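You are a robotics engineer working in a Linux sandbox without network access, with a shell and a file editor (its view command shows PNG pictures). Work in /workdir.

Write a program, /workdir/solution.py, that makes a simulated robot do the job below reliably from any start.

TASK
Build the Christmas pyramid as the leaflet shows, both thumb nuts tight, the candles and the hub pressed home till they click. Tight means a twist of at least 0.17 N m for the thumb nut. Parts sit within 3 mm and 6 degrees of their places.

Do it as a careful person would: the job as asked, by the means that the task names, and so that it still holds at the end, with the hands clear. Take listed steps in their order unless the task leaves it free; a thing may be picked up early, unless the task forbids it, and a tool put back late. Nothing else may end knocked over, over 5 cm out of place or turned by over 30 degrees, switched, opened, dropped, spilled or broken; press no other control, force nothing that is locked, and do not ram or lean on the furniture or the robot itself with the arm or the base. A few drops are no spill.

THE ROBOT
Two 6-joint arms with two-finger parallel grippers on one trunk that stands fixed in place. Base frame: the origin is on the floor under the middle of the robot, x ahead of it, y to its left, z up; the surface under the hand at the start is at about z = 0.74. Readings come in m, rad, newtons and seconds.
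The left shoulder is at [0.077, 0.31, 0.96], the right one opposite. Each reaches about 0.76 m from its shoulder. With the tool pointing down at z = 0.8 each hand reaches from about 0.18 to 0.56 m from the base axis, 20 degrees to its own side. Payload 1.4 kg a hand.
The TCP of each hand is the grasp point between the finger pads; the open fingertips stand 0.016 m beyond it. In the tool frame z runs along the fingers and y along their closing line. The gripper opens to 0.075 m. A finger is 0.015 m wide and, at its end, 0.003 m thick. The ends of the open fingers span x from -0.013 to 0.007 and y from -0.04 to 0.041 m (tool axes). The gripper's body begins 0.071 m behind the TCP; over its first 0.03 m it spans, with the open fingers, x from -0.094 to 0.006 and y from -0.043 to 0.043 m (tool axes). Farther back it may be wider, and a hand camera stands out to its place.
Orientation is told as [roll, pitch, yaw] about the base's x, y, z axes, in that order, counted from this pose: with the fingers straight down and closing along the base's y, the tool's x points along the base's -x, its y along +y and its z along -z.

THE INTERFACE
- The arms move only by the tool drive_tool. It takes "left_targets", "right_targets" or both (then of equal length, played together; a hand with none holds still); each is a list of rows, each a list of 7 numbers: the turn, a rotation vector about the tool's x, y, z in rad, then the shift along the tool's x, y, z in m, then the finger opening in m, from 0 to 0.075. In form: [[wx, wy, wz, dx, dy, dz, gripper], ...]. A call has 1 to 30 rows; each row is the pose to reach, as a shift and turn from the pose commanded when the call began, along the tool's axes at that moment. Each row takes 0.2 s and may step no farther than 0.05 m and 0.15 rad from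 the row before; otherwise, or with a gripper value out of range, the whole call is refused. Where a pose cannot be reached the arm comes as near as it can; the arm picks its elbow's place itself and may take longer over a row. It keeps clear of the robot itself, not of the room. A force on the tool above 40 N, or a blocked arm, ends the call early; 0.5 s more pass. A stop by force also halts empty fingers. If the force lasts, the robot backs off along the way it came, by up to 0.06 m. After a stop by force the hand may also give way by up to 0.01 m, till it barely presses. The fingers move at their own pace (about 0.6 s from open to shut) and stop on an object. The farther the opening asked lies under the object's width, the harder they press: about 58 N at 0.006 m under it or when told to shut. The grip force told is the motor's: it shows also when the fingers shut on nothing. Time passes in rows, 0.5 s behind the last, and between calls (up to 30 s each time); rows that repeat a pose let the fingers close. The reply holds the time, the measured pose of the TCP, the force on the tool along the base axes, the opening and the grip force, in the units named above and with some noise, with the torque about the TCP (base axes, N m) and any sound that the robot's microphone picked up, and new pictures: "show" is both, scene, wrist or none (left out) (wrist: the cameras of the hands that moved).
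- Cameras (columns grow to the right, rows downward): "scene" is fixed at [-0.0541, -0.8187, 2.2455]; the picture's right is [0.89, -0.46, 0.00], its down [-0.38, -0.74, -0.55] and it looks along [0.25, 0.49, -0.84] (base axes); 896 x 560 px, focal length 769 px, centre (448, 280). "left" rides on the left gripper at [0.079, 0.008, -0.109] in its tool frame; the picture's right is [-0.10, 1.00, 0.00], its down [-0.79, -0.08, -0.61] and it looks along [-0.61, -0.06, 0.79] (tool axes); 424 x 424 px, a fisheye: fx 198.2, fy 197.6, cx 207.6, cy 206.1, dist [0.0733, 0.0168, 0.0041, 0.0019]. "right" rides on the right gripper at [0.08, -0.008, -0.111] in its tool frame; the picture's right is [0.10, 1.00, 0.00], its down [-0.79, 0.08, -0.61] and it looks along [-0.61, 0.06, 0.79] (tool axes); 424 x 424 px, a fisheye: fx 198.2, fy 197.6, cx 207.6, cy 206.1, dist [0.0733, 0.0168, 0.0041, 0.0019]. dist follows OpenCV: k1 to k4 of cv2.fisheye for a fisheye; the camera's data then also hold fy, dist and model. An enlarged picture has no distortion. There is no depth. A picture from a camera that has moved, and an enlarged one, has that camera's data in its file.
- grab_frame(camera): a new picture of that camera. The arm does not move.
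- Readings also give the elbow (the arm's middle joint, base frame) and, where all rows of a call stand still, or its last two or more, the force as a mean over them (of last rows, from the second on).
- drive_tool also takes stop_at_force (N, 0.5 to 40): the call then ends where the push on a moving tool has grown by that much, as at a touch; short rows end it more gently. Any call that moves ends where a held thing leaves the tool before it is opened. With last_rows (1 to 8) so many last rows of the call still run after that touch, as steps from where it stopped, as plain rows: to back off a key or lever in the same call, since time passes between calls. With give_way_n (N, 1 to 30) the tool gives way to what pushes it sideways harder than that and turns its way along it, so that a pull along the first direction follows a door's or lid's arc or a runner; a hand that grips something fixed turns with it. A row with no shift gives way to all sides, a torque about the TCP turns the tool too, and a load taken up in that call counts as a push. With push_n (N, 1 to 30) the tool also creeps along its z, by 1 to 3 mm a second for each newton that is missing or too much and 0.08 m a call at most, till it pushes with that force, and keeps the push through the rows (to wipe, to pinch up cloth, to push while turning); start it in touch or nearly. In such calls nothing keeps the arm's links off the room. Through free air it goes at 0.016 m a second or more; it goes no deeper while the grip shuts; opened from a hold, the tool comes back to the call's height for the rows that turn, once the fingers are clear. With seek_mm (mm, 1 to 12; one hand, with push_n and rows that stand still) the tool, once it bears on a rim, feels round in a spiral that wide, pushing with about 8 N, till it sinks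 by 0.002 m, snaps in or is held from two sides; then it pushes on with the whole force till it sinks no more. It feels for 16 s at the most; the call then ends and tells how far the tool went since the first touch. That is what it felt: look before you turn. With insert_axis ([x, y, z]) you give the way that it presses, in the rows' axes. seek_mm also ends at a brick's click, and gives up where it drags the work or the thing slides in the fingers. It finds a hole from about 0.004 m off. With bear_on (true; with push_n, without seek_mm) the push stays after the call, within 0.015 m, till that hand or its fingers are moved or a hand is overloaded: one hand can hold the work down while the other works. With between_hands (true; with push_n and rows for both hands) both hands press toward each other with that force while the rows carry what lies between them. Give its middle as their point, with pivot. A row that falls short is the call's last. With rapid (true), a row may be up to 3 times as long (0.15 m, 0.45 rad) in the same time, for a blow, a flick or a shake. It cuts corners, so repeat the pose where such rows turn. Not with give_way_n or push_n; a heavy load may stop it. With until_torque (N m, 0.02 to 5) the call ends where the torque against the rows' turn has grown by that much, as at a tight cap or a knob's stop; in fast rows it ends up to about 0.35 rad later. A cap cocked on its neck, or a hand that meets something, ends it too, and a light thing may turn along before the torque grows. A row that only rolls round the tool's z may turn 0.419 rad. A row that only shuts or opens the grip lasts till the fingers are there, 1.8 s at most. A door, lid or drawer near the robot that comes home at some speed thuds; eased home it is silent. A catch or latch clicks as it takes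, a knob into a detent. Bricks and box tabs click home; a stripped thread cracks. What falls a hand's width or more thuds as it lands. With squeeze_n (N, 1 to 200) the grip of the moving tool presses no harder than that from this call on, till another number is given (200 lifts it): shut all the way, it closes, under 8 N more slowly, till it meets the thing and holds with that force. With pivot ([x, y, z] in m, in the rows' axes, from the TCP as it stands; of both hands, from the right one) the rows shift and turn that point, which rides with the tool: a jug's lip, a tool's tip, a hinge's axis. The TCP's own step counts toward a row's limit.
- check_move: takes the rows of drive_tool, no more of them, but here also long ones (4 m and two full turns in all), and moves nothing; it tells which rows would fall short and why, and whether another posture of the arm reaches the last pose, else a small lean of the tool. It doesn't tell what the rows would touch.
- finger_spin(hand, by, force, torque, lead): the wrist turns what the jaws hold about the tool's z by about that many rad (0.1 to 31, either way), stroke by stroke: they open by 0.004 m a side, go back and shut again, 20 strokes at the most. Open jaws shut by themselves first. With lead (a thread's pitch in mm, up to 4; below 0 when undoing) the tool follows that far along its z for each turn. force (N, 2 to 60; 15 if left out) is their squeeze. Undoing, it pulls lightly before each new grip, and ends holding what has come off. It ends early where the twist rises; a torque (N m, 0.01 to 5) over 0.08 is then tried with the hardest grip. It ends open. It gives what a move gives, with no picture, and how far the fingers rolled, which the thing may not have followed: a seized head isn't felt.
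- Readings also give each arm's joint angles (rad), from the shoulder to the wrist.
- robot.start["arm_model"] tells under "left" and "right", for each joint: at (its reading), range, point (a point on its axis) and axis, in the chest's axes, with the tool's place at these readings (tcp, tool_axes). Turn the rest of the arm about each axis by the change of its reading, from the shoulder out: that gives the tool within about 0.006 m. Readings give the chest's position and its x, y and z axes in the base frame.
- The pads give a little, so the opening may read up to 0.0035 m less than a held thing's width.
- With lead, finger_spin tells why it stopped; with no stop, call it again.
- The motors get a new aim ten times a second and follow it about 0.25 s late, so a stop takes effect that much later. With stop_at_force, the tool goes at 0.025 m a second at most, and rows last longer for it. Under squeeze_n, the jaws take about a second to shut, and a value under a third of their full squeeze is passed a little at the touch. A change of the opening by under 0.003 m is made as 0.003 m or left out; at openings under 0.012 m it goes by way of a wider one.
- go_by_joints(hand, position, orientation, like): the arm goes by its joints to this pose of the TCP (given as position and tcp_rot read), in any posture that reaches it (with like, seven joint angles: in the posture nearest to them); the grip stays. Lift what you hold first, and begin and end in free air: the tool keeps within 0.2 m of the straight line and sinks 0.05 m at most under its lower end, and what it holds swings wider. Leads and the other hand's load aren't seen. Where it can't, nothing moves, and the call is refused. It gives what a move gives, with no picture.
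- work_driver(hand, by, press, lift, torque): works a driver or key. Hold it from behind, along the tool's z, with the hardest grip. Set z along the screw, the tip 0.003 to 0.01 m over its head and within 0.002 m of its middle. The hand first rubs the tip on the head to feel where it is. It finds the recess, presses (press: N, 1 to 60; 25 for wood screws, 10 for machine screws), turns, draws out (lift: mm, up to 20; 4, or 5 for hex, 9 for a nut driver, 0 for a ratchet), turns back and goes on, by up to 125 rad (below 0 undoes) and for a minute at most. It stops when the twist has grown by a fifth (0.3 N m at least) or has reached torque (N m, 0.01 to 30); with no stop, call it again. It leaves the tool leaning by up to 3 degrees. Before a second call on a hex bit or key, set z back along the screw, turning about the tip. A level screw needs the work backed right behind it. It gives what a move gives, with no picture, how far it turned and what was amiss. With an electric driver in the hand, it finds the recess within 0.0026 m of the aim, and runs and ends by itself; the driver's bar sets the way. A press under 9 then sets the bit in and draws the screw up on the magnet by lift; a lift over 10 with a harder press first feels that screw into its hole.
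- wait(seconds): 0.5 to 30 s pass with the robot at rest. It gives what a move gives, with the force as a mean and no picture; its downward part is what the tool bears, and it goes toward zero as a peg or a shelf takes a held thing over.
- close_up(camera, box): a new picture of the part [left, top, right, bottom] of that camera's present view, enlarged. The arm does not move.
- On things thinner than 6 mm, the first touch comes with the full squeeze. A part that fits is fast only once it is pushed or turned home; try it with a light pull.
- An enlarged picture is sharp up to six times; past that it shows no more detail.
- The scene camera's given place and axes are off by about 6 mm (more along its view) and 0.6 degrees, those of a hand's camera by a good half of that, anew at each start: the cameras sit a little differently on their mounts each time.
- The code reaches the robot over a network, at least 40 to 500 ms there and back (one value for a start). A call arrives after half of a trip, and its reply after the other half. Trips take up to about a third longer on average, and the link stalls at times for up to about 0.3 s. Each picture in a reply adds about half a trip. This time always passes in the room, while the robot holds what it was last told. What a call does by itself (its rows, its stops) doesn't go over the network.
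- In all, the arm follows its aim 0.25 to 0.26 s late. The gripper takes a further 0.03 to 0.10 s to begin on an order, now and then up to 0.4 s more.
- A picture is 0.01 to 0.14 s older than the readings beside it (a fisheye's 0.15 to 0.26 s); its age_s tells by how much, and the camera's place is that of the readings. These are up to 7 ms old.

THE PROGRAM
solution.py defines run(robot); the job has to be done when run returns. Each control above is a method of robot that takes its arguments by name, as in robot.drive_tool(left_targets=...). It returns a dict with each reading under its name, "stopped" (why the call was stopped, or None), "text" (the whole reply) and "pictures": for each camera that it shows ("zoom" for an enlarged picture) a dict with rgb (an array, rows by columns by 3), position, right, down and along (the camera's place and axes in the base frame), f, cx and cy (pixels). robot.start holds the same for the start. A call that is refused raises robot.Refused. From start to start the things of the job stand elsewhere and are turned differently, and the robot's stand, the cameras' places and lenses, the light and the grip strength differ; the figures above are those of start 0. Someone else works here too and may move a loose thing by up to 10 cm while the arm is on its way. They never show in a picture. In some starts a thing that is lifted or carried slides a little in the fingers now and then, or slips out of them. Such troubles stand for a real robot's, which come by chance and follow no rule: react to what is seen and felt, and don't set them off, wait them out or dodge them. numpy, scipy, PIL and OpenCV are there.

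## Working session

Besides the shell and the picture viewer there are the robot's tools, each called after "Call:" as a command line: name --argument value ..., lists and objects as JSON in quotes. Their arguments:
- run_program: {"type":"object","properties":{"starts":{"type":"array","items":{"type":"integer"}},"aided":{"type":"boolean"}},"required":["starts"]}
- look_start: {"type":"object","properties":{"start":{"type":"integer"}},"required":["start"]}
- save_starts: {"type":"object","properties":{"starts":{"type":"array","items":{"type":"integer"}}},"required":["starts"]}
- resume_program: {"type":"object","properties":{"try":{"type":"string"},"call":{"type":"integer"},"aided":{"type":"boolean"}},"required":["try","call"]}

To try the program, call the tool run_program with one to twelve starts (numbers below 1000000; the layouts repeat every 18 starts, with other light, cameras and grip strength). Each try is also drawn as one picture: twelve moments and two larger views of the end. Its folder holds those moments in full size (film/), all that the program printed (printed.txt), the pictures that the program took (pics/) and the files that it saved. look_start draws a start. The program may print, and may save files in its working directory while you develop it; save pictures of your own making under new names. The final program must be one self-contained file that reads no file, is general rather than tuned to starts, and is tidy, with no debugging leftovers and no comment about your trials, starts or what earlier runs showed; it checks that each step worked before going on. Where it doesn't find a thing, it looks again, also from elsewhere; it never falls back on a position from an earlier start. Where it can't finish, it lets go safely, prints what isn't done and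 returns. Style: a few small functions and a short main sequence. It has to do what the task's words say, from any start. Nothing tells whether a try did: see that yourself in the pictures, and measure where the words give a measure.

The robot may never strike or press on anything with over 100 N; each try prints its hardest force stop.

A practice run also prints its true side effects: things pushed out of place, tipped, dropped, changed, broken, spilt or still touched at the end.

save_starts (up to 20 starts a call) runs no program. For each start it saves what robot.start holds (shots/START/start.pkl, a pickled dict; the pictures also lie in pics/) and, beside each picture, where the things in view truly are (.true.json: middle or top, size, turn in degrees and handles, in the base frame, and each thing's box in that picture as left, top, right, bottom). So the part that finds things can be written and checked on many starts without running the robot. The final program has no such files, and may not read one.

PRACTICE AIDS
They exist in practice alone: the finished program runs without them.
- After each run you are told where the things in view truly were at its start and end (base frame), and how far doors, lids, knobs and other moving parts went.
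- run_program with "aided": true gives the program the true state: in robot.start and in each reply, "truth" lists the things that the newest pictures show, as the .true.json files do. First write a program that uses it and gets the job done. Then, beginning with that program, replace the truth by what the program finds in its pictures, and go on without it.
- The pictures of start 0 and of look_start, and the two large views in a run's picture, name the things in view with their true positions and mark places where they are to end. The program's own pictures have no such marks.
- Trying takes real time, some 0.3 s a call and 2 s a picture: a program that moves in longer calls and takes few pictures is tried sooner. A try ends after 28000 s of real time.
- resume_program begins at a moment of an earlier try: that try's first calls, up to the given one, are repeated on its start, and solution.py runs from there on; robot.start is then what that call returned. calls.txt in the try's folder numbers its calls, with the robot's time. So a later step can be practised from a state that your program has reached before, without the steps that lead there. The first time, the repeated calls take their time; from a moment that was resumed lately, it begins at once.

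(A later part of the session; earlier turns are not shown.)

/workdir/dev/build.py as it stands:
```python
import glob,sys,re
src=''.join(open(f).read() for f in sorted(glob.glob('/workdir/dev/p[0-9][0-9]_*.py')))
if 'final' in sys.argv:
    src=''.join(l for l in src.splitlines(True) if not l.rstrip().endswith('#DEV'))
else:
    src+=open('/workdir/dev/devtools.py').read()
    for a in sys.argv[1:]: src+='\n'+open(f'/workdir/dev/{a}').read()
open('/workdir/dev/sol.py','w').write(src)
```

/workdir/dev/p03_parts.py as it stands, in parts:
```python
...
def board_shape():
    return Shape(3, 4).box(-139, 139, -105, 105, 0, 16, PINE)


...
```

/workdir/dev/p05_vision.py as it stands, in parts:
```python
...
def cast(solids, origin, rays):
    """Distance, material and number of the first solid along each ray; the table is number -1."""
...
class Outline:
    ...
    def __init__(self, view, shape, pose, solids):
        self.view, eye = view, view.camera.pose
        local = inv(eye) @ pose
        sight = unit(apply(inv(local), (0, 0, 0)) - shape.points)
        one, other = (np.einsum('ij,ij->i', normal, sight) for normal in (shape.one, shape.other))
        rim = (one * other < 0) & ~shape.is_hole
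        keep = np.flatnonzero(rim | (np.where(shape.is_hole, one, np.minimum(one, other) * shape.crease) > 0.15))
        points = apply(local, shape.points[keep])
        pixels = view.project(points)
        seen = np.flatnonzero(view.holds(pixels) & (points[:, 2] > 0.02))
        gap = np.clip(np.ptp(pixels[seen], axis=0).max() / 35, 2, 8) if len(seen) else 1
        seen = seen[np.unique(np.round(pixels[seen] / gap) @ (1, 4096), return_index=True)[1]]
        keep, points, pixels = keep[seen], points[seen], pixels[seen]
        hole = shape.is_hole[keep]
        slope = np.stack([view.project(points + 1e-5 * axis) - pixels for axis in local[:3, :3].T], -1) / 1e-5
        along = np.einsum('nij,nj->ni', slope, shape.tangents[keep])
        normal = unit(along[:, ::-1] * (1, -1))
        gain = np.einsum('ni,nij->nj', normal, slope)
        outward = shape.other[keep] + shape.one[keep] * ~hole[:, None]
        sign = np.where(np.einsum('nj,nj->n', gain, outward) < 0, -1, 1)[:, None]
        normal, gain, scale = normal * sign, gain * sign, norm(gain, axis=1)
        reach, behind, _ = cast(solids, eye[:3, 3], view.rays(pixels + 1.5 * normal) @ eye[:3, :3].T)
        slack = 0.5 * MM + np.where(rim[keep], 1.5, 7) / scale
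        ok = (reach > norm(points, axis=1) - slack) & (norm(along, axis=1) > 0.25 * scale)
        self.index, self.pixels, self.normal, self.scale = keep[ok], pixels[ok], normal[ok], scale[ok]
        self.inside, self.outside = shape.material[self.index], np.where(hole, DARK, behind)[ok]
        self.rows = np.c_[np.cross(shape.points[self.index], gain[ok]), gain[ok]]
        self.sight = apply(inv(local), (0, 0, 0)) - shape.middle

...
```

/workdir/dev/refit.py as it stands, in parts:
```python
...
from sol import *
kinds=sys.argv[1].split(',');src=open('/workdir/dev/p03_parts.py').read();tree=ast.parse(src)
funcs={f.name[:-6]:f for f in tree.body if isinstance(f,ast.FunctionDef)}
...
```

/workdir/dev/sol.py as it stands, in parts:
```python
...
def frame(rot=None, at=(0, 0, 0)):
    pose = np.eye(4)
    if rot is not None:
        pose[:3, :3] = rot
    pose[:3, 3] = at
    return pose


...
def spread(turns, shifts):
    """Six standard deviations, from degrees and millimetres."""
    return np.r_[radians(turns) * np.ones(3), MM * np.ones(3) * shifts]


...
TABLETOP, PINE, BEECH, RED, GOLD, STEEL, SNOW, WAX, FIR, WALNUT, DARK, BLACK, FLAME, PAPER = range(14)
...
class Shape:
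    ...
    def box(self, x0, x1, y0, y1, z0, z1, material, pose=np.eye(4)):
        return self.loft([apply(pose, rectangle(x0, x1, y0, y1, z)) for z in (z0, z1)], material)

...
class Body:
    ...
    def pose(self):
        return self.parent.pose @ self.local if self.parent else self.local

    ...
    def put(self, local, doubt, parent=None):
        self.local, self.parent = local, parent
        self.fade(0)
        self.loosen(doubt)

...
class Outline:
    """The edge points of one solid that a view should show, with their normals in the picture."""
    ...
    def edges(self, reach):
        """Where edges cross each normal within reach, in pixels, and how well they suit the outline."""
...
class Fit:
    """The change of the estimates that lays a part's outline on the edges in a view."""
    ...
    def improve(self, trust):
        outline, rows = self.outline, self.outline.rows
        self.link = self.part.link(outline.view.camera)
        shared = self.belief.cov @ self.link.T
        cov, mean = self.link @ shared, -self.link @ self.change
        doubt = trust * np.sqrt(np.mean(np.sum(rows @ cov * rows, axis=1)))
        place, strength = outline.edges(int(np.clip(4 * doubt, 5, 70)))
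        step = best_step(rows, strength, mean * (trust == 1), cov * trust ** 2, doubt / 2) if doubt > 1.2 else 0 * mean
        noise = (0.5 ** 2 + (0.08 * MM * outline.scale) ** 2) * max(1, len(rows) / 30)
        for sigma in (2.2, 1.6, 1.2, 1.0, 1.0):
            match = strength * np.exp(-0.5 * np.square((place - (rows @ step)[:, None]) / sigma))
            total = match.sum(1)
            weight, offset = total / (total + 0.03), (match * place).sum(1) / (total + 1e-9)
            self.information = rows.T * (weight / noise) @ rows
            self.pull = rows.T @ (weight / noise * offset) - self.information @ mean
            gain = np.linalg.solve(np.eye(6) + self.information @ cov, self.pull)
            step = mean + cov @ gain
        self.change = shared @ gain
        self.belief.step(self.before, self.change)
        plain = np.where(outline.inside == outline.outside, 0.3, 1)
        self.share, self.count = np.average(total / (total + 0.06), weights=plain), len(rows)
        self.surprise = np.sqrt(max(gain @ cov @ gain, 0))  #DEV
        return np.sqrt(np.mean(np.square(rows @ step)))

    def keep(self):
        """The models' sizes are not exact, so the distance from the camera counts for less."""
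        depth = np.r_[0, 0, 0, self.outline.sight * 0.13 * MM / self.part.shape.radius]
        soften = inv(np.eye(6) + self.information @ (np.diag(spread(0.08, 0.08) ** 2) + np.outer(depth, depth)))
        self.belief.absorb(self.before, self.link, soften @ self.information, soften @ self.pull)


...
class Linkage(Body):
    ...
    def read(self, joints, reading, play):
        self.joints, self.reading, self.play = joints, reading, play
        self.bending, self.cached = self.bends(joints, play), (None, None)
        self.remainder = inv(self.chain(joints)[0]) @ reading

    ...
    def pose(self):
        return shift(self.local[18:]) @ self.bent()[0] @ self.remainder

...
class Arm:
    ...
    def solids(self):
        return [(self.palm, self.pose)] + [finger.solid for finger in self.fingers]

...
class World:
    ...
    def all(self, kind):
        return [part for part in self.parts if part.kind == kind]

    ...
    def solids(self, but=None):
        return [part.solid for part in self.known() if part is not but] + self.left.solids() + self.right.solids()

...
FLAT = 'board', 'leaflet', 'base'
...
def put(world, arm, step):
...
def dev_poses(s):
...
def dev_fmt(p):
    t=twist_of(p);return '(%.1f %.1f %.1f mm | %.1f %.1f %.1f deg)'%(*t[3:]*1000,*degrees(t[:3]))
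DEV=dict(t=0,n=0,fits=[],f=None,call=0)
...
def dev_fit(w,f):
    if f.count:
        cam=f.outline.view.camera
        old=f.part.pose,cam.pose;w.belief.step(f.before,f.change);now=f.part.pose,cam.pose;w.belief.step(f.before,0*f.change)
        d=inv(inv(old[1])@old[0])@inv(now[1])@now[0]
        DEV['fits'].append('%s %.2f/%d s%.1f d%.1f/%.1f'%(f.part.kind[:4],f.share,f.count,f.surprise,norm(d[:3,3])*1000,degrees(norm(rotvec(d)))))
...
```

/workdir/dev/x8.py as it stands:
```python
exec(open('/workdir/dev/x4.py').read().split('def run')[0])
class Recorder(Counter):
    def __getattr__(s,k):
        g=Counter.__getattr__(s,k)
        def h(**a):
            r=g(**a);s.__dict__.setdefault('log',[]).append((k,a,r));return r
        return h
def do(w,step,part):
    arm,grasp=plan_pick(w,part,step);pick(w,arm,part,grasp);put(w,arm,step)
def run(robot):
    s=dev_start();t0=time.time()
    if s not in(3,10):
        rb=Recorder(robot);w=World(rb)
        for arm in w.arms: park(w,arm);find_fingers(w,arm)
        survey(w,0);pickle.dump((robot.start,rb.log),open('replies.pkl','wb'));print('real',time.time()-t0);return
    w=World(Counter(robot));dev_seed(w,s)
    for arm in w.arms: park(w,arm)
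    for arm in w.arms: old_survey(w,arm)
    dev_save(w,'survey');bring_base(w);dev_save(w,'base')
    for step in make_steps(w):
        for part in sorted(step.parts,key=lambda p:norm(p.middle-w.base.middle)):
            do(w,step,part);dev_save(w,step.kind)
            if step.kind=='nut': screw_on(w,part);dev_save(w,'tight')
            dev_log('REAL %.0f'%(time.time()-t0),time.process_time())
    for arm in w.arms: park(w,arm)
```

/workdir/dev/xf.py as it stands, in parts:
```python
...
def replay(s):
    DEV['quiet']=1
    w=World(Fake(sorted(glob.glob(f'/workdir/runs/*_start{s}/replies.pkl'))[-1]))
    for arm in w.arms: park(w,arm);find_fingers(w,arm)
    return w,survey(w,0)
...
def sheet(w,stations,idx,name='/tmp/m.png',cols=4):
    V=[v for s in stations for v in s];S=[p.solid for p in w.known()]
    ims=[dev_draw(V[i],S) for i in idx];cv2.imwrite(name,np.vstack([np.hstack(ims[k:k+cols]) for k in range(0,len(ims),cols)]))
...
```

```bash
cd /tmp/f; export PYTHONPATH=$PYTHONPATH:/workdir/dev; cat > c2.py <<'E'
exec(open('/workdir/dev/xf.py').read())
import sys
for s in map(int,sys.argv[1:]):
    w,S=replay(s);t=time.time();T=[]
    print(w.left.camera.local[:3,3],w.right.camera.local[:3,3])
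    for k,P in dev_poses(s):
        if k in FLAT:
            p=[p for p in w.all(k) if not p.known][0];p.known=True;T.append((p,P))
            p.put(P,spread((.02,.02,3),(15,15,.1)))
    for i,st in enumerate(S):
        DEV['fits']=[]
        for v in st:
            for p,P in T:
                f=Fit(w,p,v);dev_fit(w,f)
                if f.share>.6: f.keep()
        print(i,' | '.join(DEV['fits']),np.array([p.pose[2,3]-.74 for p,_ in T])*1000)
    sheet(w,S,[0,1,6,7,8,12,18,19,20,24,25,26])
E
python3 c2.py 15; grep see dev.log
```

```text
[ 0.08  0.01 -0.11] [ 0.08 -0.01 -0.1 ]
0 base 0.81/210 s1.5 d7.2/2.6 | boar 0.81/102 s1.2 d9.0/0.6 | boar 0.66/114 s2.1 d22.6/0.6 | boar 0.87/55 s2.1 d1.1/0.1 | boar 0.54/23 s1.6 d1.4/0.3 | boar 0.66/59 s1.3 d0.6/0.2 [ 0.   -0.01  0.  ]
1 base 0.78/203 s1.6 d3.0/0.1 | boar 0.82/103 s4.3 d3.2/0.3 | base 0.79/175 s2.3 d1.5/0.3 | boar 0.89/58 s5.4 d1.4/0.2 | boar 0.77/61 s5.6 d1.9/0.1 [-0.04  0.04 -0.  ]
2 base 0.80/211 s0.9 d1.3/0.0 | boar 0.85/128 s2.4 d2.6/0.3 | boar 0.72/71 s3.5 d3.4/0.9 | base 0.78/229 s3.8 d1.5/0.3 | boar 0.90/59 s2.6 d0.5/0.2 | boar 0.79/48 s4.0 d1.4/0.6 | boar 0.89/77 s3.5 d1.2/0.2 [-0.    0.03 -0.03]
3 base 0.79/207 s1.4 d3.0/0.3 | boar 0.87/71 s0.9 d0.9/0.1 | boar 0.70/23 s4.0 d2.9/0.5 | base 0.65/123 s2.2 d0.7/0.1 | boar 0.87/62 s1.9 d0.3/0.2 | boar 0.82/44 s2.1 d0.2/0.2 [-0.04  0.04  0.  ]
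4 base 0.74/222 s1.4 d2.0/0.3 | boar 0.83/87 s5.5 d2.2/0.4 | boar 0.66/116 s6.1 d4.7/0.5 | base 0.75/86 s7.8 d1.9/0.1 | boar 0.58/73 s7.0 d2.1/0.2 | base 0.78/167 s1.1 d0.1/0.1 | boar 0.85/77 s4.0 d0.9/0.1 [-0.07  0.06  0.01]
5 base 0.81/144 s1.4 d2.4/0.3 | boar 0.83/124 s1.7 d1.3/0.2 | boar 0.89/39 s2.3 d0.8/0.0 | boar 0.88/120 s3.7 d0.2/0.5 [-0.09  0.08  0.01]
6 base 0.81/209 s3.2 d28.1/3.0 | boar 0.73/61 s1.9 d3.4/0.4 | boar 0.80/115 s11.3 d10.1/0.5 | boar 0.91/42 s2.8 d1.9/0.2 | base 0.54/23 s5.5 d1.2/0.3 | boar 0.64/61 s6.1 d4.0/0.7 [-0.36  0.11  0.26]
7 base 0.77/89 s4.9 d15.1/1.4 | boar 0.79/116 s7.6 d4.8/0.3 | boar 0.86/58 s8.3 d2.1/0.6 | boar 0.85/111 s9.9 d2.1/0.7 [-0.62  0.12  0.49]
8 base 0.79/211 s4.8 d12.2/0.7 | boar 0.66/29 s3.1 d2.7/0.4 | boar 0.85/119 s4.8 d2.4/0.3 | boar 0.91/49 s3.0 d0.7/0.2 | base 0.76/97 s10.3 d2.2/0.2 | boar 0.81/81 s7.6 d2.0/0.1 [-0.87  0.14  0.73]
9 base 0.87/106 s2.7 d5.4/0.5 | boar 0.67/31 s3.4 d3.4/0.4 | boar 0.87/106 s5.0 d2.9/0.3 | boar 0.86/46 s5.3 d1.0/0.3 | boar 0.78/127 s11.5 d2.1/0.2 [-0.93  0.18  0.75]
10 base 0.82/223 s3.6 d7.2/0.6 | boar 0.79/119 s4.0 d4.8/0.5 | boar 0.82/118 s7.9 d6.0/0.2 | base 0.90/23 s11.7 d2.6/0.2 | boar 0.75/118 s11.1 d2.1/0.1 | base 0.78/155 s4.1 d0.8/0.1 | boar 0.79/56 s6.7 d2.4/0.3 | boar 0.71/34 s8.4 d1.5/0.4 [-1.05  0.26  0.79]
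11 base 0.84/51 s1.6 d3.6/0.4 | boar 0.84/108 s3.1 d2.3/0.4 | boar 0.82/73 s2.7 d1.1/0.0 | boar 0.88/45 s2.7 d1.0/0.1 [-1.06  0.27  0.8 ]
5 see v001 fing 0.80/65 s1.6 d3.1/0.4 | fing 0.81/69 s2.8 d0.5/0.9
5 see v002 fing 0.74/51 s2.9 d0.8/0.5 | fing 0.87/50 s4.7 d0.4/0.5
7 see v003 fing 0.88/51 s2.6 d0.6/0.3 | fing 0.91/49 s3.2 d0.8/0.3
7 see v004 fing 0.76/75 s4.2 d0.6/0.2 | fing 0.71/74 s4.1 d0.5/0.2
11 see v005 fing 0.69/69 s3.5 d8.2/0.8 | fing 0.88/67 s6.7 d2.8/0.7
11 see v006 fing 0.69/50 s7.0 d1.5/1.0 | fing 0.88/50 s3.9 d0.3/0.4
13 see v007 fing 0.79/53 s3.2 d0.6/0.5 | fing 0.90/55 s1.6 d0.3/0.1
13 see v008 fing 0.65/80 s5.1 d0.6/0.3 | fing 0.77/74 s2.7 d0.4/0.1
```

View /tmp/m.png

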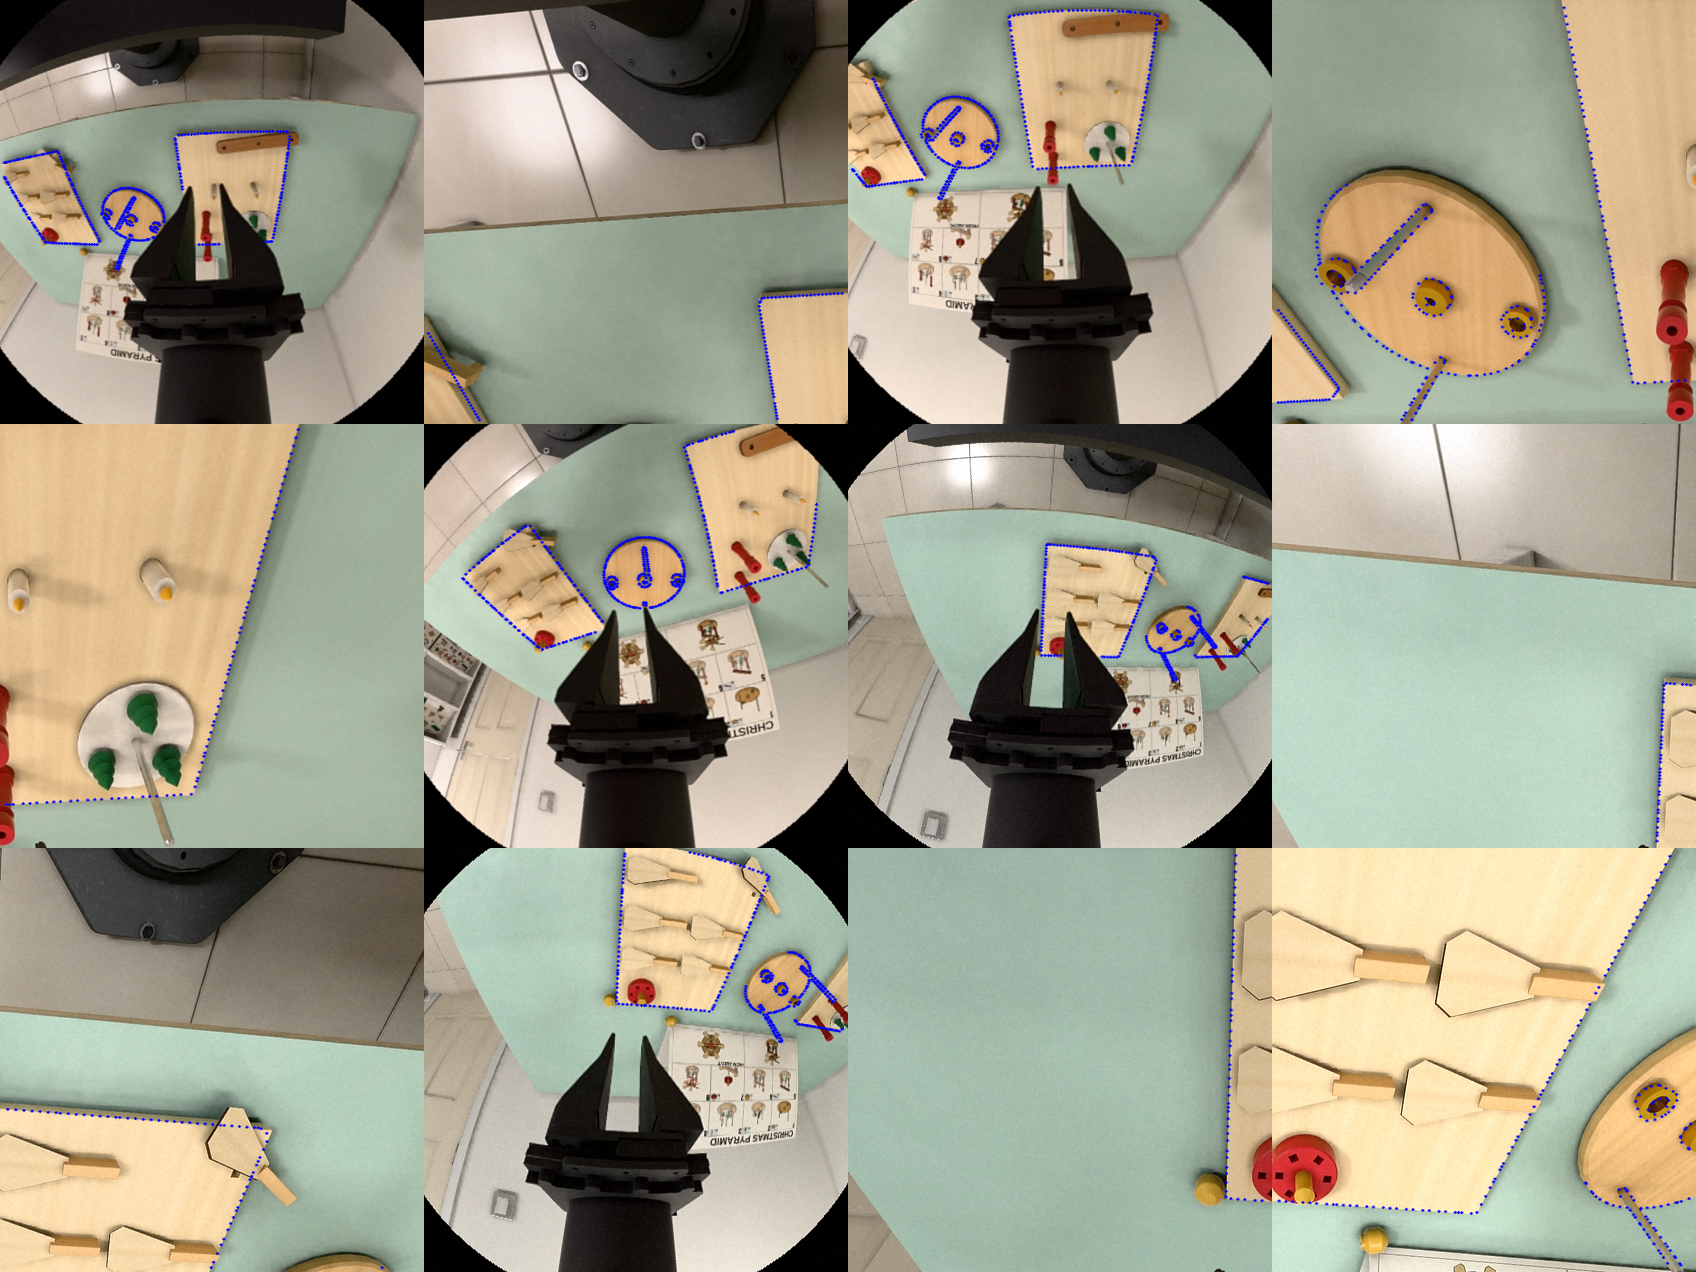

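```bash
cd /tmp/f; export PYTHONPATH=$PYTHONPATH:/workdir/dev; cat > c3.py <<'E'
exec(open('/workdir/dev/xf.py').read())
import sys
for s in map(int,sys.argv[1:]):
    w,S=replay(s);t=time.time();T=[];B=[]
    for k,P in dev_poses(s):
        p=[p for p in w.all(k) if not p.known][0];p.known=True
        if k=='board': B.append(p);p.put(P,spread((.02,.02,1),(4,4,.1)))
        else: T.append(p);p.put(P,spread((.1,.1,.4),(.4,.4,.3)))
    sp=[]
    for i,st in enumerate(S):
        for v in st:
            for p in T:
                f=Fit(w,p,v)
                if f.share>.62: f.keep();sp.append(f.surprise)
    out=[]
    for b in B:
        R={}
        for st in S:
            for v in st[1:]:
                o=Outline(v,b.shape,b.pose,w.solids())
                if len(o.rows)<5: continue
                pl,stg=o.edges(20);k=stg.argmax(1);off=pl[np.arange(len(k)),k];P=b.shape.points[o.index]
                for pt,row,of,sg in zip(P,o.rows,off,stg.max(1)):
                    ax=0 if abs(abs(pt[0])-.139)<1e-4 else 1
                    if sg>.3 and (pt[2]<1e-4 or pt[2]>.0159): R.setdefault(('xy'[ax]+'-+'[int(pt[ax]>0)],'bt'[int(pt[2]>.01)]),[]).append(of/row[3+ax]*1000*np.sign(pt[ax]))
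        out.append(' '.join('%s%s %4.1f'%(*k,np.median(v)) for k,v in sorted(R.items())))
    print(s,'surprise',np.percentile(sp,[50,90]),'\n  L',out[0],'\n  R',out[1])
E
python3 c3.py 0 1 2 21 4 5 6 7 8 > a.txt & python3 c3.py 9 28 11 12 13 14 15 16 17 > b.txt; wait; cat a.txt b.txt
```

```text
0 surprise [1.6  3.35] 
  L x+t  1.2 x-b -1.3 x-t  0.0 y+t  0.3 y-b -1.3 y-t -1.2 
  R x+t  0.1 x-b -2.0 x-t  0.7 y+b  0.8 y+t  0.7 y-t -1.5
1 surprise [1.32 2.74] 
  L x+t  0.4 x-b  0.0 x-t  1.2 y+t  0.9 y-b -0.8 y-t -1.0 
  R x+t  0.3 x-b  1.1 x-t  0.9 y+t  0.2 y-b -0.7 y-t -1.0
2 surprise [1.9  3.78] 
  L x+t  0.9 x-b  1.5 x-t  1.4 y+t  0.5 y-b -0.5 y-t -0.5 
  R x+t  1.0 x-b -0.0 x-t  1.6 y+t  0.3 y-b -0.0 y-t -1.0
21 surprise [1.65 3.3 ] 
  L x+t  0.3 x-b  0.6 x-t  0.9 y+t  0.1 y-b -0.8 y-t -0.8 
  R x+t -0.4 x-b -0.5 x-t  1.4 y+b -0.2 y+t  0.5 y-b -1.3 y-t -1.4
4 surprise [1.56 3.75] 
  L x+t  0.6 x-b -1.1 y-b -3.3 y-t  0.5 
  R x+t  0.4 x-b  1.2 x-t  0.8 y+t  0.7 y-b -0.8 y-t -1.8
5 surprise [1.52 2.8 ] 
  L x+t  0.3 x-b  0.7 x-t  0.7 y+t  0.6 y-b -1.8 y-t -1.4 
  R x+t -0.1 x-b -0.3 x-t  1.1 y+b  1.3 y+t  1.2 y-t -1.8
6 surprise [1.77 4.  ] 
  L x+t  0.2 x-b  0.2 x-t  0.8 y+t -0.1 y-b -0.9 y-t -0.5 
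  R x+t  1.0 x-b -1.8 x-t -0.3 y+b  0.2 y+t  0.2 y-b -3.0 y-t -2.2
7 surprise [1.52 3.06] 
  L x+t  1.0 x-b  0.6 x-t  0.7 y+t -0.4 y-b -0.1 y-t -0.1 
  R x+t -0.5 x-b  0.2 x-t  0.6 y+b -1.5 y+t -0.1 y-b -1.1 y-t -1.3
8 surprise [1.71 3.93] 
  L x+t  1.3 x-b  1.1 x-t  1.6 y+t  0.7 y-b -0.5 y-t -0.5 
  R x+t  0.5 x-b  0.6 x-t  1.2 y+b  1.2 y+t  0.5 y-b  0.3 y-t -1.7
9 surprise [1.57 3.11] 
  L x+t  0.8 x-b  1.1 x-t  0.7 y+t  0.1 y-b -1.2 y-t -1.0 
  R x+t  0.2 x-b  1.0 x-t  1.1 y+t  0.9 y-b -1.0 y-t -1.0
28 surprise [1.69 3.6 ] 
  L x+t  0.4 x-t  2.3 y+t -0.2 y-b -0.8 y-t -0.2 
  R x+t  0.7 x-b  0.3 x-t  0.9 y+t  1.0 y-b -1.9 y-t -1.8
11 surprise [1.9  3.93] 
  L x+t  0.9 x-b  1.0 x-t  1.0 y+b -0.2 y+t -0.5 y-b -1.5 y-t  0.1 
  R x+t  0.6 x-b -0.1 x-t  1.7 y+b  0.1 y+t  0.2 y-t -1.3
12 surprise [1.73 3.39] 
  L x+t  1.0 x-b  0.2 x-t  1.1 y+b  1.1 y+t  1.0 y-b -1.8 y-t -0.9 
  R x+t  0.2 x-b  1.2 x-t  1.5 y+b  0.9 y+t  0.6 y-t -1.4
13 surprise [1.86 3.87] 
  L x+t  0.3 x-b  1.2 x-t  1.7 y+b  0.5 y+t  0.5 y-b -1.4 y-t -0.4 
  R x+t  0.8 x-b  0.4 x-t  0.6 y+b  0.2 y+t  0.3 y-t -1.0
14 surprise [1.43 3.47] 
  L x+t  1.5 x-b  0.1 x-t  0.9 y+t  0.3 y-b -0.7 y-t -0.4 
  R x+t -0.0 x-b -0.3 x-t  0.6 y+b -1.7 y+t  1.2 y-b -1.9 y-t -2.1
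15 surprise [1.53 3.11] 
  L x+t  0.7 x-b  1.2 x-t  1.2 y+t -0.1 y-b -0.5 y-t -0.6 
  R x+t  0.5 x-b  0.5 x-t  0.4 y+b -0.5 y+t  0.0 y-b -1.1 y-t -1.3
16 surprise [1.62 3.31] 
  L x+t  1.4 x-b  0.7 x-t  0.9 y+t  0.2 y-b -1.1 y-t -0.5 
  R x+t -0.2 x-b  1.2 x-t  1.2 y+b -0.3 y+t  0.6 y-b -1.1 y-t -1.8
17 surprise [1.78 3.35] 
  L x+t  0.7 x-t  0.2 y+t  0.4 y-b -1.1 y-t -1.0 
  R x+t  0.3 x-b  0.0 x-t  0.6 y+t  0.9 y-b -1.9 y-t -1.9
```

```bash
cd /workdir/dev; export PYTHONPATH=$PYTHONPATH:/workdir/dev; python3 - <<'E'
import re
p='p05_vision.py';s=open(p).read()
s=s.replace("reach, behind, _ = cast(solids","reach, behind, number = cast(solids")
s=s.replace("ok = (reach > norm(points, axis=1) - slack) & (norm","ok = ((reach > norm(points, axis=1) - slack) | (number < 0)) & (norm")
open(p,'w').write(s)
p='p03_parts.py';s=open(p).read()
s=s.replace("box(-139, 139, -105, 105, 0, 16, PINE)","box(-139.9, 139.9, -104.8, 104.8, 0, 16, PINE)")
open(p,'w').write(s)
E
python3 build.py x8.py; cd /tmp/f; python3 c.py 0 1 2 21 4 5 6 7 8 > a.txt & python3 c.py 9 28 11 12 13 14 15 16 17 > b.txt; wait; cat a.txt b.txt; python3 c2.py 15
```

```text
0 base(7.5 2.9 -1.0 mm | 0.0 -0.0 -0.3 deg) board(8.8 3.5 0.1 mm | 0.0 0.0 -0.7 deg) board(5.9 -1.8 0.9 mm | 0.1 -0.0 -0.1 deg) [0.69 0.75 0.82] 0.3
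1 base(15.1 7.9 -0.8 mm | -0.0 -0.0 0.5 deg) board(13.4 9.5 -0.1 mm | 0.0 -0.0 0.2 deg) board(15.3 2.7 0.9 mm | 0.1 -0.0 0.7 deg) [0.63 0.74 0.79] 0.4
2 base(1.3 14.4 -1.0 mm | -0.0 -0.0 1.8 deg) board(-5.2 15.5 0.0 mm | 0.0 -0.0 1.9 deg) board(10.3 9.3 1.0 mm | 0.1 0.0 2.1 deg) [0.52 0.68 0.77] 0.3
21 base(7.8 -4.4 0.1 mm | -0.0 -0.0 -1.2 deg) board(13.2 -4.5 0.0 mm | -0.0 0.0 -1.1 deg) board(4.6 -4.8 -0.2 mm | -0.0 0.0 -0.5 deg) [0.65 0.77 0.81] 0.3
4 base(-3.5 -1.8 -0.1 mm | -0.0 0.0 -0.1 deg) board(-0.9 -0.6 0.0 mm | 0.0 0.0 -0.9 deg) board(-6.8 -1.4 0.1 mm | 0.0 0.0 -0.9 deg) [0.51 0.61 0.67] 0.4
5 base(4.0 8.2 -1.0 mm | 0.0 0.0 0.3 deg) board(1.9 9.4 0.1 mm | 0.0 0.0 0.3 deg) board(6.7 5.6 1.0 mm | 0.1 0.0 1.1 deg) [0.6  0.76 0.81] 0.4
6 base(-0.5 -0.2 -0.2 mm | 0.0 0.0 -0.4 deg) board(0.6 1.4 0.1 mm | 0.0 0.0 -0.1 deg) board(0.6 -1.1 0.2 mm | 0.0 0.0 -0.3 deg) [0.63 0.76 0.81] 0.3
7 base(10.2 0.8 0.1 mm | 0.0 0.0 0.1 deg) board(12.0 1.9 0.1 mm | -0.0 0.0 0.2 deg) board(12.5 1.2 -0.2 mm | -0.0 -0.0 0.3 deg) [0.67 0.77 0.8 ] 0.4
8 base(-7.7 -5.1 -0.8 mm | -0.0 0.0 -0.7 deg) board(-3.8 -4.9 0.0 mm | 0.0 0.0 -0.8 deg) board(-12.0 -11.4 0.8 mm | 0.1 0.0 -1.4 deg) [0.53 0.72 0.78] 0.4
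9 base(-3.5 13.3 -0.9 mm | -0.0 0.0 1.2 deg) board(-7.1 14.5 -0.1 mm | 0.0 0.0 0.8 deg) board(-1.2 7.2 1.0 mm | 0.1 0.0 0.8 deg) [0.62 0.75 0.79] 0.4
28 base(-1.9 5.8 0.0 mm | -0.0 0.0 0.8 deg) board(-4.5 6.6 0.1 mm | -0.0 0.0 1.2 deg) board(1.7 7.2 -0.1 mm | -0.0 0.0 1.4 deg) [0.61 0.73 0.79] 0.3
11 base(4.3 8.6 0.1 mm | 0.0 0.0 1.2 deg) board(0.5 7.6 0.1 mm | -0.0 0.0 1.0 deg) board(8.3 7.5 -0.2 mm | -0.0 0.0 0.9 deg) [0.63 0.75 0.81] 0.3
12 base(3.1 10.2 -0.1 mm | -0.0 -0.0 0.9 deg) board(1.8 13.7 -0.0 mm | -0.0 0.0 0.8 deg) board(8.0 -3.8 0.1 mm | 0.0 0.0 1.1 deg) [0.38 0.59 0.75] 0.3
13 base(1.3 -1.4 0.2 mm | -0.0 0.0 -0.2 deg) board(0.7 -0.2 0.0 mm | -0.0 0.0 -0.1 deg) board(0.2 -1.7 -0.2 mm | -0.0 0.0 -0.1 deg) [0.6  0.72 0.81] 0.3
14 base(-3.3 1.9 0.0 mm | -0.0 0.0 -0.0 deg) board(-0.9 3.1 0.0 mm | -0.0 0.0 -0.2 deg) board(-1.9 3.3 -0.1 mm | -0.0 0.0 0.5 deg) [0.65 0.76 0.8 ] 0.3
15 base(0.1 20.7 -1.1 mm | -0.0 -0.0 2.3 deg) board(-9.9 19.8 -0.0 mm | 0.0 -0.0 2.3 deg) board(7.4 12.7 1.1 mm | 0.1 -0.0 2.4 deg) [0.64 0.76 0.8 ] 0.4
16 base(-9.1 2.4 -1.1 mm | 0.0 0.0 -0.8 deg) board(-6.6 3.3 0.1 mm | 0.0 -0.0 -0.6 deg) board(-12.7 -3.4 1.0 mm | 0.1 0.0 -0.6 deg) [0.61 0.75 0.79] 0.4
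17 base(-8.8 -9.1 0.0 mm | 0.0 0.0 -2.4 deg) board(0.5 -6.2 -0.0 mm | -0.0 0.0 -2.5 deg) board(-19.1 -20.7 0.0 mm | 0.0 0.0 -1.9 deg) [0.26 0.6  0.79] 0.4
[ 0.08  0.01 -0.11] [ 0.08 -0.01 -0.1 ]
0 base 0.81/210 s1.5 d7.2/2.6 | boar 0.81/103 s1.4 d8.9/0.6 | boar 0.68/128 s2.4 d24.6/0.6 | boar 0.87/55 s1.5 d0.7/0.0 | boar 0.53/23 s0.9 d0.5/0.3 | boar 0.69/62 s1.4 d0.8/0.2 [ 0.01 -0.01 -0.  ]
1 base 0.79/195 s1.9 d3.3/0.1 | boar 0.83/108 s4.9 d3.7/0.4 | base 0.78/176 s5.0 d2.6/0.6 | boar 0.86/64 s5.4 d1.3/0.2 | boar 0.78/59 s4.0 d1.4/0.1 [-0.01  0.02 -0.01]
2 base 0.82/209 s0.8 d1.5/0.2 | boar 0.87/131 s2.1 d2.5/0.3 | boar 0.72/77 s3.2 d3.3/0.5 | base 0.77/230 s4.6 d1.9/0.3 | boar 0.90/58 s1.9 d0.4/0.1 | boar 0.79/48 s4.2 d1.6/0.5 | boar 0.90/76 s2.3 d0.7/0.1 [ 0.06 -0.02 -0.04]
3 base 0.79/210 s1.5 d3.1/0.3 | boar 0.87/74 s1.9 d2.2/0.2 | boar 0.68/50 s2.5 d1.6/0.2 | base 0.68/123 s1.2 d0.3/0.1 | boar 0.87/64 s0.4 d0.1/0.0 | boar 0.79/46 s1.1 d0.2/0.1 [ 0.04 -0.03 -0.02]
4 base 0.74/224 s1.3 d1.9/0.3 | boar 0.83/89 s5.3 d2.1/0.3 | boar 0.69/120 s6.9 d5.0/0.5 | base 0.74/87 s9.5 d2.3/0.1 | boar 0.60/77 s9.6 d2.4/0.4 | base 0.78/174 s3.2 d0.4/0.1 | boar 0.85/77 s7.5 d1.7/0.3 [ 0.04 -0.07  0.03]
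5 base 0.81/148 s1.3 d1.9/0.3 | boar 0.84/121 s1.0 d1.0/0.1 | boar 0.79/14 s5.0 d4.7/0.5 | boar 0.89/39 s0.5 d0.1/0.0 | boar 0.87/120 s1.8 d0.6/0.1 [ 0.02 -0.07  0.04]
6 base 0.82/208 s3.6 d28.8/3.0 | boar 0.72/112 s3.0 d5.3/0.5 | boar 0.78/118 s11.0 d9.4/0.7 | boar 0.91/43 s1.6 d0.8/0.1 | base 0.51/42 s7.0 d1.8/0.3 | boar 0.64/61 s9.7 d6.6/1.2 [-0.21 -0.1   0.32]
7 base 0.77/83 s5.2 d16.0/1.5 | boar 0.79/121 s7.7 d4.4/0.3 | boar 0.86/61 s7.4 d1.8/0.6 | boar 0.85/104 s11.2 d2.4/0.5 [-0.49 -0.07  0.58]
8 base 0.80/215 s5.7 d13.2/0.7 | boar 0.67/72 s2.9 d1.0/0.5 | boar 0.83/117 s5.1 d2.6/0.5 | boar 0.91/50 s1.3 d0.3/0.1 | base 0.77/122 s11.1 d2.0/0.3 | boar 0.81/80 s10.2 d2.9/0.3 [-0.76 -0.09  0.88]
9 base 0.85/137 s3.2 d6.5/0.6 | boar 0.75/61 s3.8 d4.0/0.5 | boar 0.87/107 s5.0 d3.3/0.2 | boar 0.86/50 s5.4 d1.0/0.4 | boar 0.77/130 s11.0 d2.1/0.2 [-0.83 -0.1   0.96]
10 base 0.82/229 s3.8 d7.0/0.5 | boar 0.76/117 s5.1 d6.1/0.7 | boar 0.81/112 s8.6 d6.9/0.3 | boar 0.76/120 s7.0 d1.7/0.2 | base 0.63/193 s6.7 d1.1/0.1 | boar 0.79/45 s4.7 d1.7/0.2 | boar 0.69/35 s8.4 d1.2/0.4 [-1.02 -0.04  1.1 ]
11 base 0.82/61 s1.8 d4.1/0.4 | boar 0.82/12 s0.4 d0.3/0.0 | boar 0.85/112 s3.0 d2.3/0.4 | boar 0.82/71 s3.3 d1.0/0.1 | boar 0.88/44 s1.4 d0.5/0.1 [-1.03 -0.04  1.11]
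```

```bash
cd /tmp/f; export PYTHONPATH=$PYTHONPATH:/workdir/dev; cat > c.py <<'E'
exec(open('/workdir/dev/xf.py').read())
import sys
for s in map(int,sys.argv[2:]):
    w,S=replay(s);t=time.time();T=[]
    for k,P in dev_poses(s):
        if k in FLAT:
            p=[p for p in w.all(k) if not p.known][0];p.known=True;T.append((p,P))
            p.put(P,spread((.02,.02,3),(15,15,.1)))
    sh=[];sp=[]
    for p,P in T:
      for st in sorted(S,key=lambda st:norm(st[0].camera.pose[:3,3]-p.middle)):
        if norm(st[0].camera.pose[:3,3]-p.middle)<float(sys.argv[1]):
          for v in st:
                f=Fit(w,p,v)
                if f.count>25: sh.append(f.share);sp.append(f.surprise)
                if f.share>.6: f.keep()
    G=T[0][1]@inv(T[0][0].pose)
    print(s,*[p.kind+dev_fmt(frame((inv(P)@G@p.pose)[:3,:3],(G@p.pose-P)[:3,3])) for p,P in T[1:]],np.percentile(sh,[5,25,50]),np.percentile(sp,[50,90,100]),len(sh),'%.1f'%(time.time()-t))
E
for d in 0.42 0.47 1; do echo $d; python3 c.py $d 0 1 2 21 4 5 6 7 8 > a.txt & python3 c.py $d 9 28 11 12 13 14 15 16 17 > b.txt; wait; cat a.txt b.txt; done
```

```text
0.42
0 board(-0.9 0.4 0.1 mm | 0.0 0.0 -0.3 deg) board(-0.3 -1.9 0.0 mm | 0.0 0.0 0.1 deg) [0.73 0.81 0.84] [1.81 3.56 8.34] 45 0.2
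1 board(-6.0 3.6 0.5 mm | -0.0 -0.0 0.2 deg) board(-1.5 0.3 0.2 mm | 0.0 -0.0 -0.1 deg) [0.66 0.77 0.81] [1.91 5.43 6.33] 38 0.2
2 board(-0.1 0.4 0.1 mm | -0.0 0.0 0.0 deg) board(2.5 -0.1 -0.0 mm | -0.0 0.0 0.5 deg) [0.55 0.73 0.8 ] [1.46 3.33 5.96] 40 0.2
21 board(-0.8 0.6 0.0 mm | -0.0 -0.0 0.0 deg) board(-0.1 -0.1 -0.0 mm | -0.0 -0.0 0.6 deg) [0.73 0.77 0.82] [1.8  3.8  4.49] 40 0.2
4 board(0.9 1.0 -0.0 mm | 0.0 0.0 -0.8 deg) board(-3.0 0.9 -0.0 mm | 0.0 0.0 -0.7 deg) [0.58 0.62 0.67] [1.78 2.7  3.5 ] 41 0.2
5 board(-1.4 0.8 -0.1 mm | 0.0 0.0 -0.1 deg) board(1.2 0.8 -0.1 mm | -0.0 0.0 0.7 deg) [0.74 0.79 0.84] [1.46 2.38 5.44] 42 0.2
6 board(-0.4 1.3 -0.0 mm | 0.0 0.0 0.3 deg) board(2.0 -0.2 -0.1 mm | 0.0 0.0 -0.1 deg) [0.73 0.79 0.81] [2.35 4.96 7.45] 32 0.2
7 board(0.8 1.5 0.1 mm | -0.0 0.0 0.3 deg) board(0.5 0.4 0.1 mm | -0.0 0.0 0.3 deg) [0.75 0.8  0.83] [3.19 6.35 8.48] 39 0.2
8 board(-0.6 0.7 0.0 mm | -0.0 0.0 -0.0 deg) board(-0.2 -0.0 0.0 mm | -0.0 -0.0 -0.4 deg) [0.72 0.77 0.8 ] [1.52 3.99 5.26] 40 0.2
9 board(0.4 1.4 -0.0 mm | -0.0 0.0 -0.3 deg) board(-3.2 0.5 0.0 mm | 0.0 0.0 -0.5 deg) [0.72 0.78 0.82] [1.53 4.37 6.03] 42 0.2
28 board(-0.2 0.1 0.1 mm | 0.0 0.0 0.3 deg) board(-1.6 -0.1 -0.0 mm | -0.0 -0.0 0.5 deg) [0.65 0.76 0.8 ] [1.4  4.02 6.97] 38 0.2
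11 board(0.0 -0.4 -0.1 mm | 0.0 0.0 0.0 deg) board(-2.2 -0.1 -0.1 mm | -0.0 0.0 -0.4 deg) [0.68 0.79 0.82] [1.86 2.83 4.94] 38 0.2
12 board(1.9 2.8 -0.1 mm | 0.0 0.0 -0.1 deg) board(0.2 1.3 -0.0 mm | -0.0 0.0 0.6 deg) [0.67 0.76 0.79] [2.42 5.28 7.77] 34 0.2
13 board(-4.1 1.4 -0.1 mm | 0.0 -0.0 0.5 deg) board(-0.6 -0.6 -0.0 mm | -0.0 -0.0 0.1 deg) [0.46 0.71 0.81] [ 1.92  6.04 10.36] 46 0.2
14 board(2.8 1.0 -0.2 mm | -0.0 0.0 -0.3 deg) board(2.1 1.0 -0.1 mm | -0.0 0.0 0.6 deg) [0.74 0.77 0.8 ] [1.75 3.84 6.57] 37 0.2
15 board(-1.5 1.3 0.5 mm | 0.0 0.0 0.1 deg) board(-1.6 -0.0 0.1 mm | 0.0 0.0 -0.3 deg) [0.68 0.79 0.83] [2.37 4.58 8.3 ] 42 0.2
16 board(-1.0 0.6 -0.0 mm | 0.0 0.0 0.2 deg) board(2.9 0.0 -0.1 mm | 0.0 0.0 0.4 deg) [0.73 0.75 0.82] [2.12 4.2  8.18] 32 0.2
17 board(-2.0 2.0 0.3 mm | 0.0 -0.0 -0.2 deg) board(0.9 0.7 0.0 mm | 0.0 -0.0 0.8 deg) [0.69 0.8  0.83] [2.08 4.17 7.85] 46 0.2
0.47
0 board(-0.2 0.4 0.1 mm | 0.0 0.0 -0.3 deg) board(0.0 -1.8 0.1 mm | 0.0 0.0 0.1 deg) [0.72 0.8  0.82] [1.89 3.85 8.34] 53 0.3
1 board(-2.5 2.8 0.5 mm | -0.0 -0.0 0.1 deg) board(-1.4 0.1 0.2 mm | 0.0 0.0 -0.1 deg) [0.66 0.77 0.8 ] [ 2.25  5.87 10.5 ] 50 0.2
2 board(0.1 0.3 0.1 mm | -0.0 0.0 0.0 deg) board(1.7 -0.7 0.1 mm | -0.0 0.0 0.4 deg) [0.58 0.73 0.8 ] [1.65 4.42 5.98] 51 0.2
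21 board(-1.5 1.5 0.3 mm | -0.0 0.0 0.5 deg) board(0.8 -0.2 0.0 mm | 0.0 0.0 0.5 deg) [0.64 0.77 0.81] [2.22 4.9  9.54] 53 0.3
4 board(1.1 1.0 -0.0 mm | 0.0 0.0 -0.7 deg) board(-3.4 0.8 -0.0 mm | 0.0 0.0 -0.9 deg) [0.56 0.62 0.67] [1.76 2.87 3.28] 52 0.2
5 board(-1.2 0.7 -0.0 mm | 0.0 0.0 -0.0 deg) board(1.6 0.7 -0.1 mm | -0.0 0.0 0.8 deg) [0.65 0.79 0.83] [1.9  3.19 8.29] 55 0.2
6 board(-1.0 1.8 0.1 mm | 0.0 0.0 0.4 deg) board(1.8 -0.2 -0.0 mm | 0.0 0.0 -0.2 deg) [0.68 0.79 0.81] [2.4  5.56 8.81] 44 0.2
7 board(0.7 1.6 0.1 mm | -0.0 0.0 0.3 deg) board(0.7 0.1 0.0 mm | -0.0 0.0 0.1 deg) [0.71 0.78 0.82] [2.82 6.14 8.1 ] 50 0.3
8 board(0.4 0.7 0.1 mm | -0.0 0.0 0.0 deg) board(0.8 -0.2 -0.0 mm | -0.0 0.0 -0.3 deg) [0.71 0.77 0.81] [1.92 4.13 9.47] 55 0.3
9 board(0.5 1.4 0.0 mm | -0.0 0.0 -0.3 deg) board(-3.0 0.5 0.0 mm | -0.0 0.0 -0.5 deg) [0.71 0.78 0.82] [1.71 4.69 7.  ] 50 0.2
28 board(0.5 0.1 0.1 mm | -0.0 0.0 0.4 deg) board(-1.1 0.1 0.0 mm | -0.0 0.0 0.5 deg) [0.64 0.76 0.8 ] [1.6  4.71 6.63] 51 0.2
11 board(0.5 -0.2 -0.1 mm | 0.0 0.0 -0.1 deg) board(-2.5 -0.1 -0.1 mm | -0.0 0.0 -0.4 deg) [0.68 0.79 0.82] [1.89 2.98 4.65] 52 0.2
12 board(1.3 2.4 -0.1 mm | 0.0 0.0 0.0 deg) board(0.7 1.3 -0.1 mm | -0.0 0.0 0.6 deg) [0.59 0.74 0.78] [2.76 5.68 6.87] 51 0.3
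13 board(-2.4 0.8 0.0 mm | 0.0 0.0 0.2 deg) board(-0.4 -0.6 -0.0 mm | 0.0 0.0 0.1 deg) [0.51 0.69 0.81] [ 2.01  5.83 10.72] 52 0.2
14 board(2.4 1.6 0.2 mm | 0.0 0.0 -0.6 deg) board(0.5 1.0 0.0 mm | 0.0 0.0 0.4 deg) [0.66 0.77 0.81] [2.59 6.24 7.23] 48 0.2
15 board(-1.6 1.6 0.6 mm | 0.0 0.0 0.1 deg) board(-0.5 -0.2 0.1 mm | 0.0 0.0 -0.1 deg) [0.67 0.79 0.82] [2.57 4.82 9.93] 52 0.2
16 board(-1.2 0.9 0.1 mm | 0.0 0.0 0.2 deg) board(1.8 0.0 -0.1 mm | 0.0 0.0 0.1 deg) [0.61 0.75 0.82] [2.19 4.53 8.15] 48 0.2
17 board(-1.7 1.8 0.3 mm | 0.0 0.0 -0.1 deg) board(0.2 0.0 -0.1 mm | 0.0 0.0 0.7 deg) [0.66 0.79 0.82] [2.29 4.68 7.57] 53 0.3
1
0 board(-0.3 0.7 0.2 mm | 0.0 0.0 -0.3 deg) board(0.2 -1.3 -0.2 mm | 0.0 0.0 0.0 deg) [0.64 0.78 0.82] [1.8  4.06 8.34] 65 0.3
1 board(-1.2 2.2 0.3 mm | -0.0 0.0 -0.0 deg) board(-1.4 -0.2 0.3 mm | -0.0 -0.0 -0.0 deg) [0.61 0.75 0.8 ] [ 2.19  5.78 10.56] 65 0.4
2 board(-0.2 0.5 0.3 mm | -0.0 0.0 0.1 deg) board(1.1 -0.5 0.3 mm | -0.0 0.0 0.2 deg) [0.56 0.72 0.78] [1.65 4.33 5.98] 65 0.3
21 board(-0.9 1.3 0.3 mm | 0.0 0.0 0.3 deg) board(0.6 -0.4 0.1 mm | 0.0 0.0 0.6 deg) [0.61 0.75 0.8 ] [2.14 4.59 9.45] 66 0.3
4 board(2.2 1.2 -0.0 mm | 0.0 0.0 -0.8 deg) board(-2.9 0.5 -0.1 mm | 0.0 0.0 -0.8 deg) [0.44 0.61 0.67] [1.84 3.22 5.13] 66 0.4
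5 board(-0.9 1.0 0.2 mm | -0.0 0.0 -0.1 deg) board(2.6 0.5 -0.0 mm | -0.0 0.0 1.0 deg) [0.62 0.78 0.82] [1.84 4.05 8.23] 68 0.4
6 board(-1.1 1.8 0.3 mm | 0.0 0.0 0.5 deg) board(2.2 -0.4 0.2 mm | 0.0 0.0 0.2 deg) [0.64 0.74 0.8 ] [ 2.23  7.11 11.92] 65 0.4
7 board(1.4 1.5 0.3 mm | -0.0 0.0 0.2 deg) board(1.3 -0.3 0.3 mm | -0.0 0.0 0.2 deg) [0.68 0.76 0.81] [2.37 5.66 8.33] 67 0.4
8 board(0.3 0.7 0.2 mm | -0.0 0.0 0.0 deg) board(-0.3 -0.3 -0.0 mm | -0.0 0.0 -0.5 deg) [0.62 0.75 0.8 ] [2.03 4.58 9.47] 65 0.4
9 board(0.5 1.5 0.1 mm | 0.0 0.0 -0.3 deg) board(-1.5 0.5 0.2 mm | 0.0 0.0 -0.3 deg) [0.65 0.77 0.81] [1.89 4.68 6.95] 67 0.3
28 board(0.4 0.1 0.1 mm | -0.0 0.0 0.4 deg) board(-1.0 0.0 -0.0 mm | 0.0 0.0 0.4 deg) [0.62 0.74 0.79] [1.58 4.21 6.63] 67 0.3
11 board(0.5 0.5 0.3 mm | -0.0 0.0 -0.2 deg) board(-2.0 -0.3 0.1 mm | 0.0 0.0 -0.3 deg) [0.6  0.76 0.81] [2.05 4.4  6.76] 69 0.3
12 board(1.4 2.4 0.1 mm | -0.0 0.0 0.1 deg) board(0.2 1.2 0.1 mm | -0.0 0.0 0.5 deg) [0.54 0.71 0.76] [ 2.57  5.43 10.35] 67 0.3
13 board(-1.4 0.7 0.0 mm | 0.0 -0.0 0.0 deg) board(-0.4 -0.4 -0.4 mm | -0.0 -0.0 0.1 deg) [0.59 0.71 0.81] [ 2.08  5.47 10.35] 66 0.4
14 board(2.3 1.6 0.3 mm | 0.0 0.0 -0.4 deg) board(0.4 1.2 0.2 mm | 0.0 0.1 0.3 deg) [0.63 0.75 0.79] [2.44 5.12 7.83] 63 0.4
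15 board(-1.1 1.3 0.4 mm | 0.0 0.0 0.1 deg) board(0.3 -0.6 0.3 mm | 0.0 0.0 0.2 deg) [0.61 0.74 0.82] [ 2.45  4.55 10.45] 68 0.4
16 board(-1.0 0.9 0.1 mm | 0.0 0.0 0.2 deg) board(1.3 -0.2 -0.0 mm | 0.0 0.0 0.2 deg) [0.57 0.74 0.81] [2.26 4.44 9.52] 62 0.4
17 board(-1.3 1.9 0.3 mm | 0.0 0.0 -0.1 deg) board(0.4 0.8 -0.2 mm | 0.0 0.0 0.5 deg) [0.67 0.77 0.82] [2.21 4.85 8.08] 68 0.4
```

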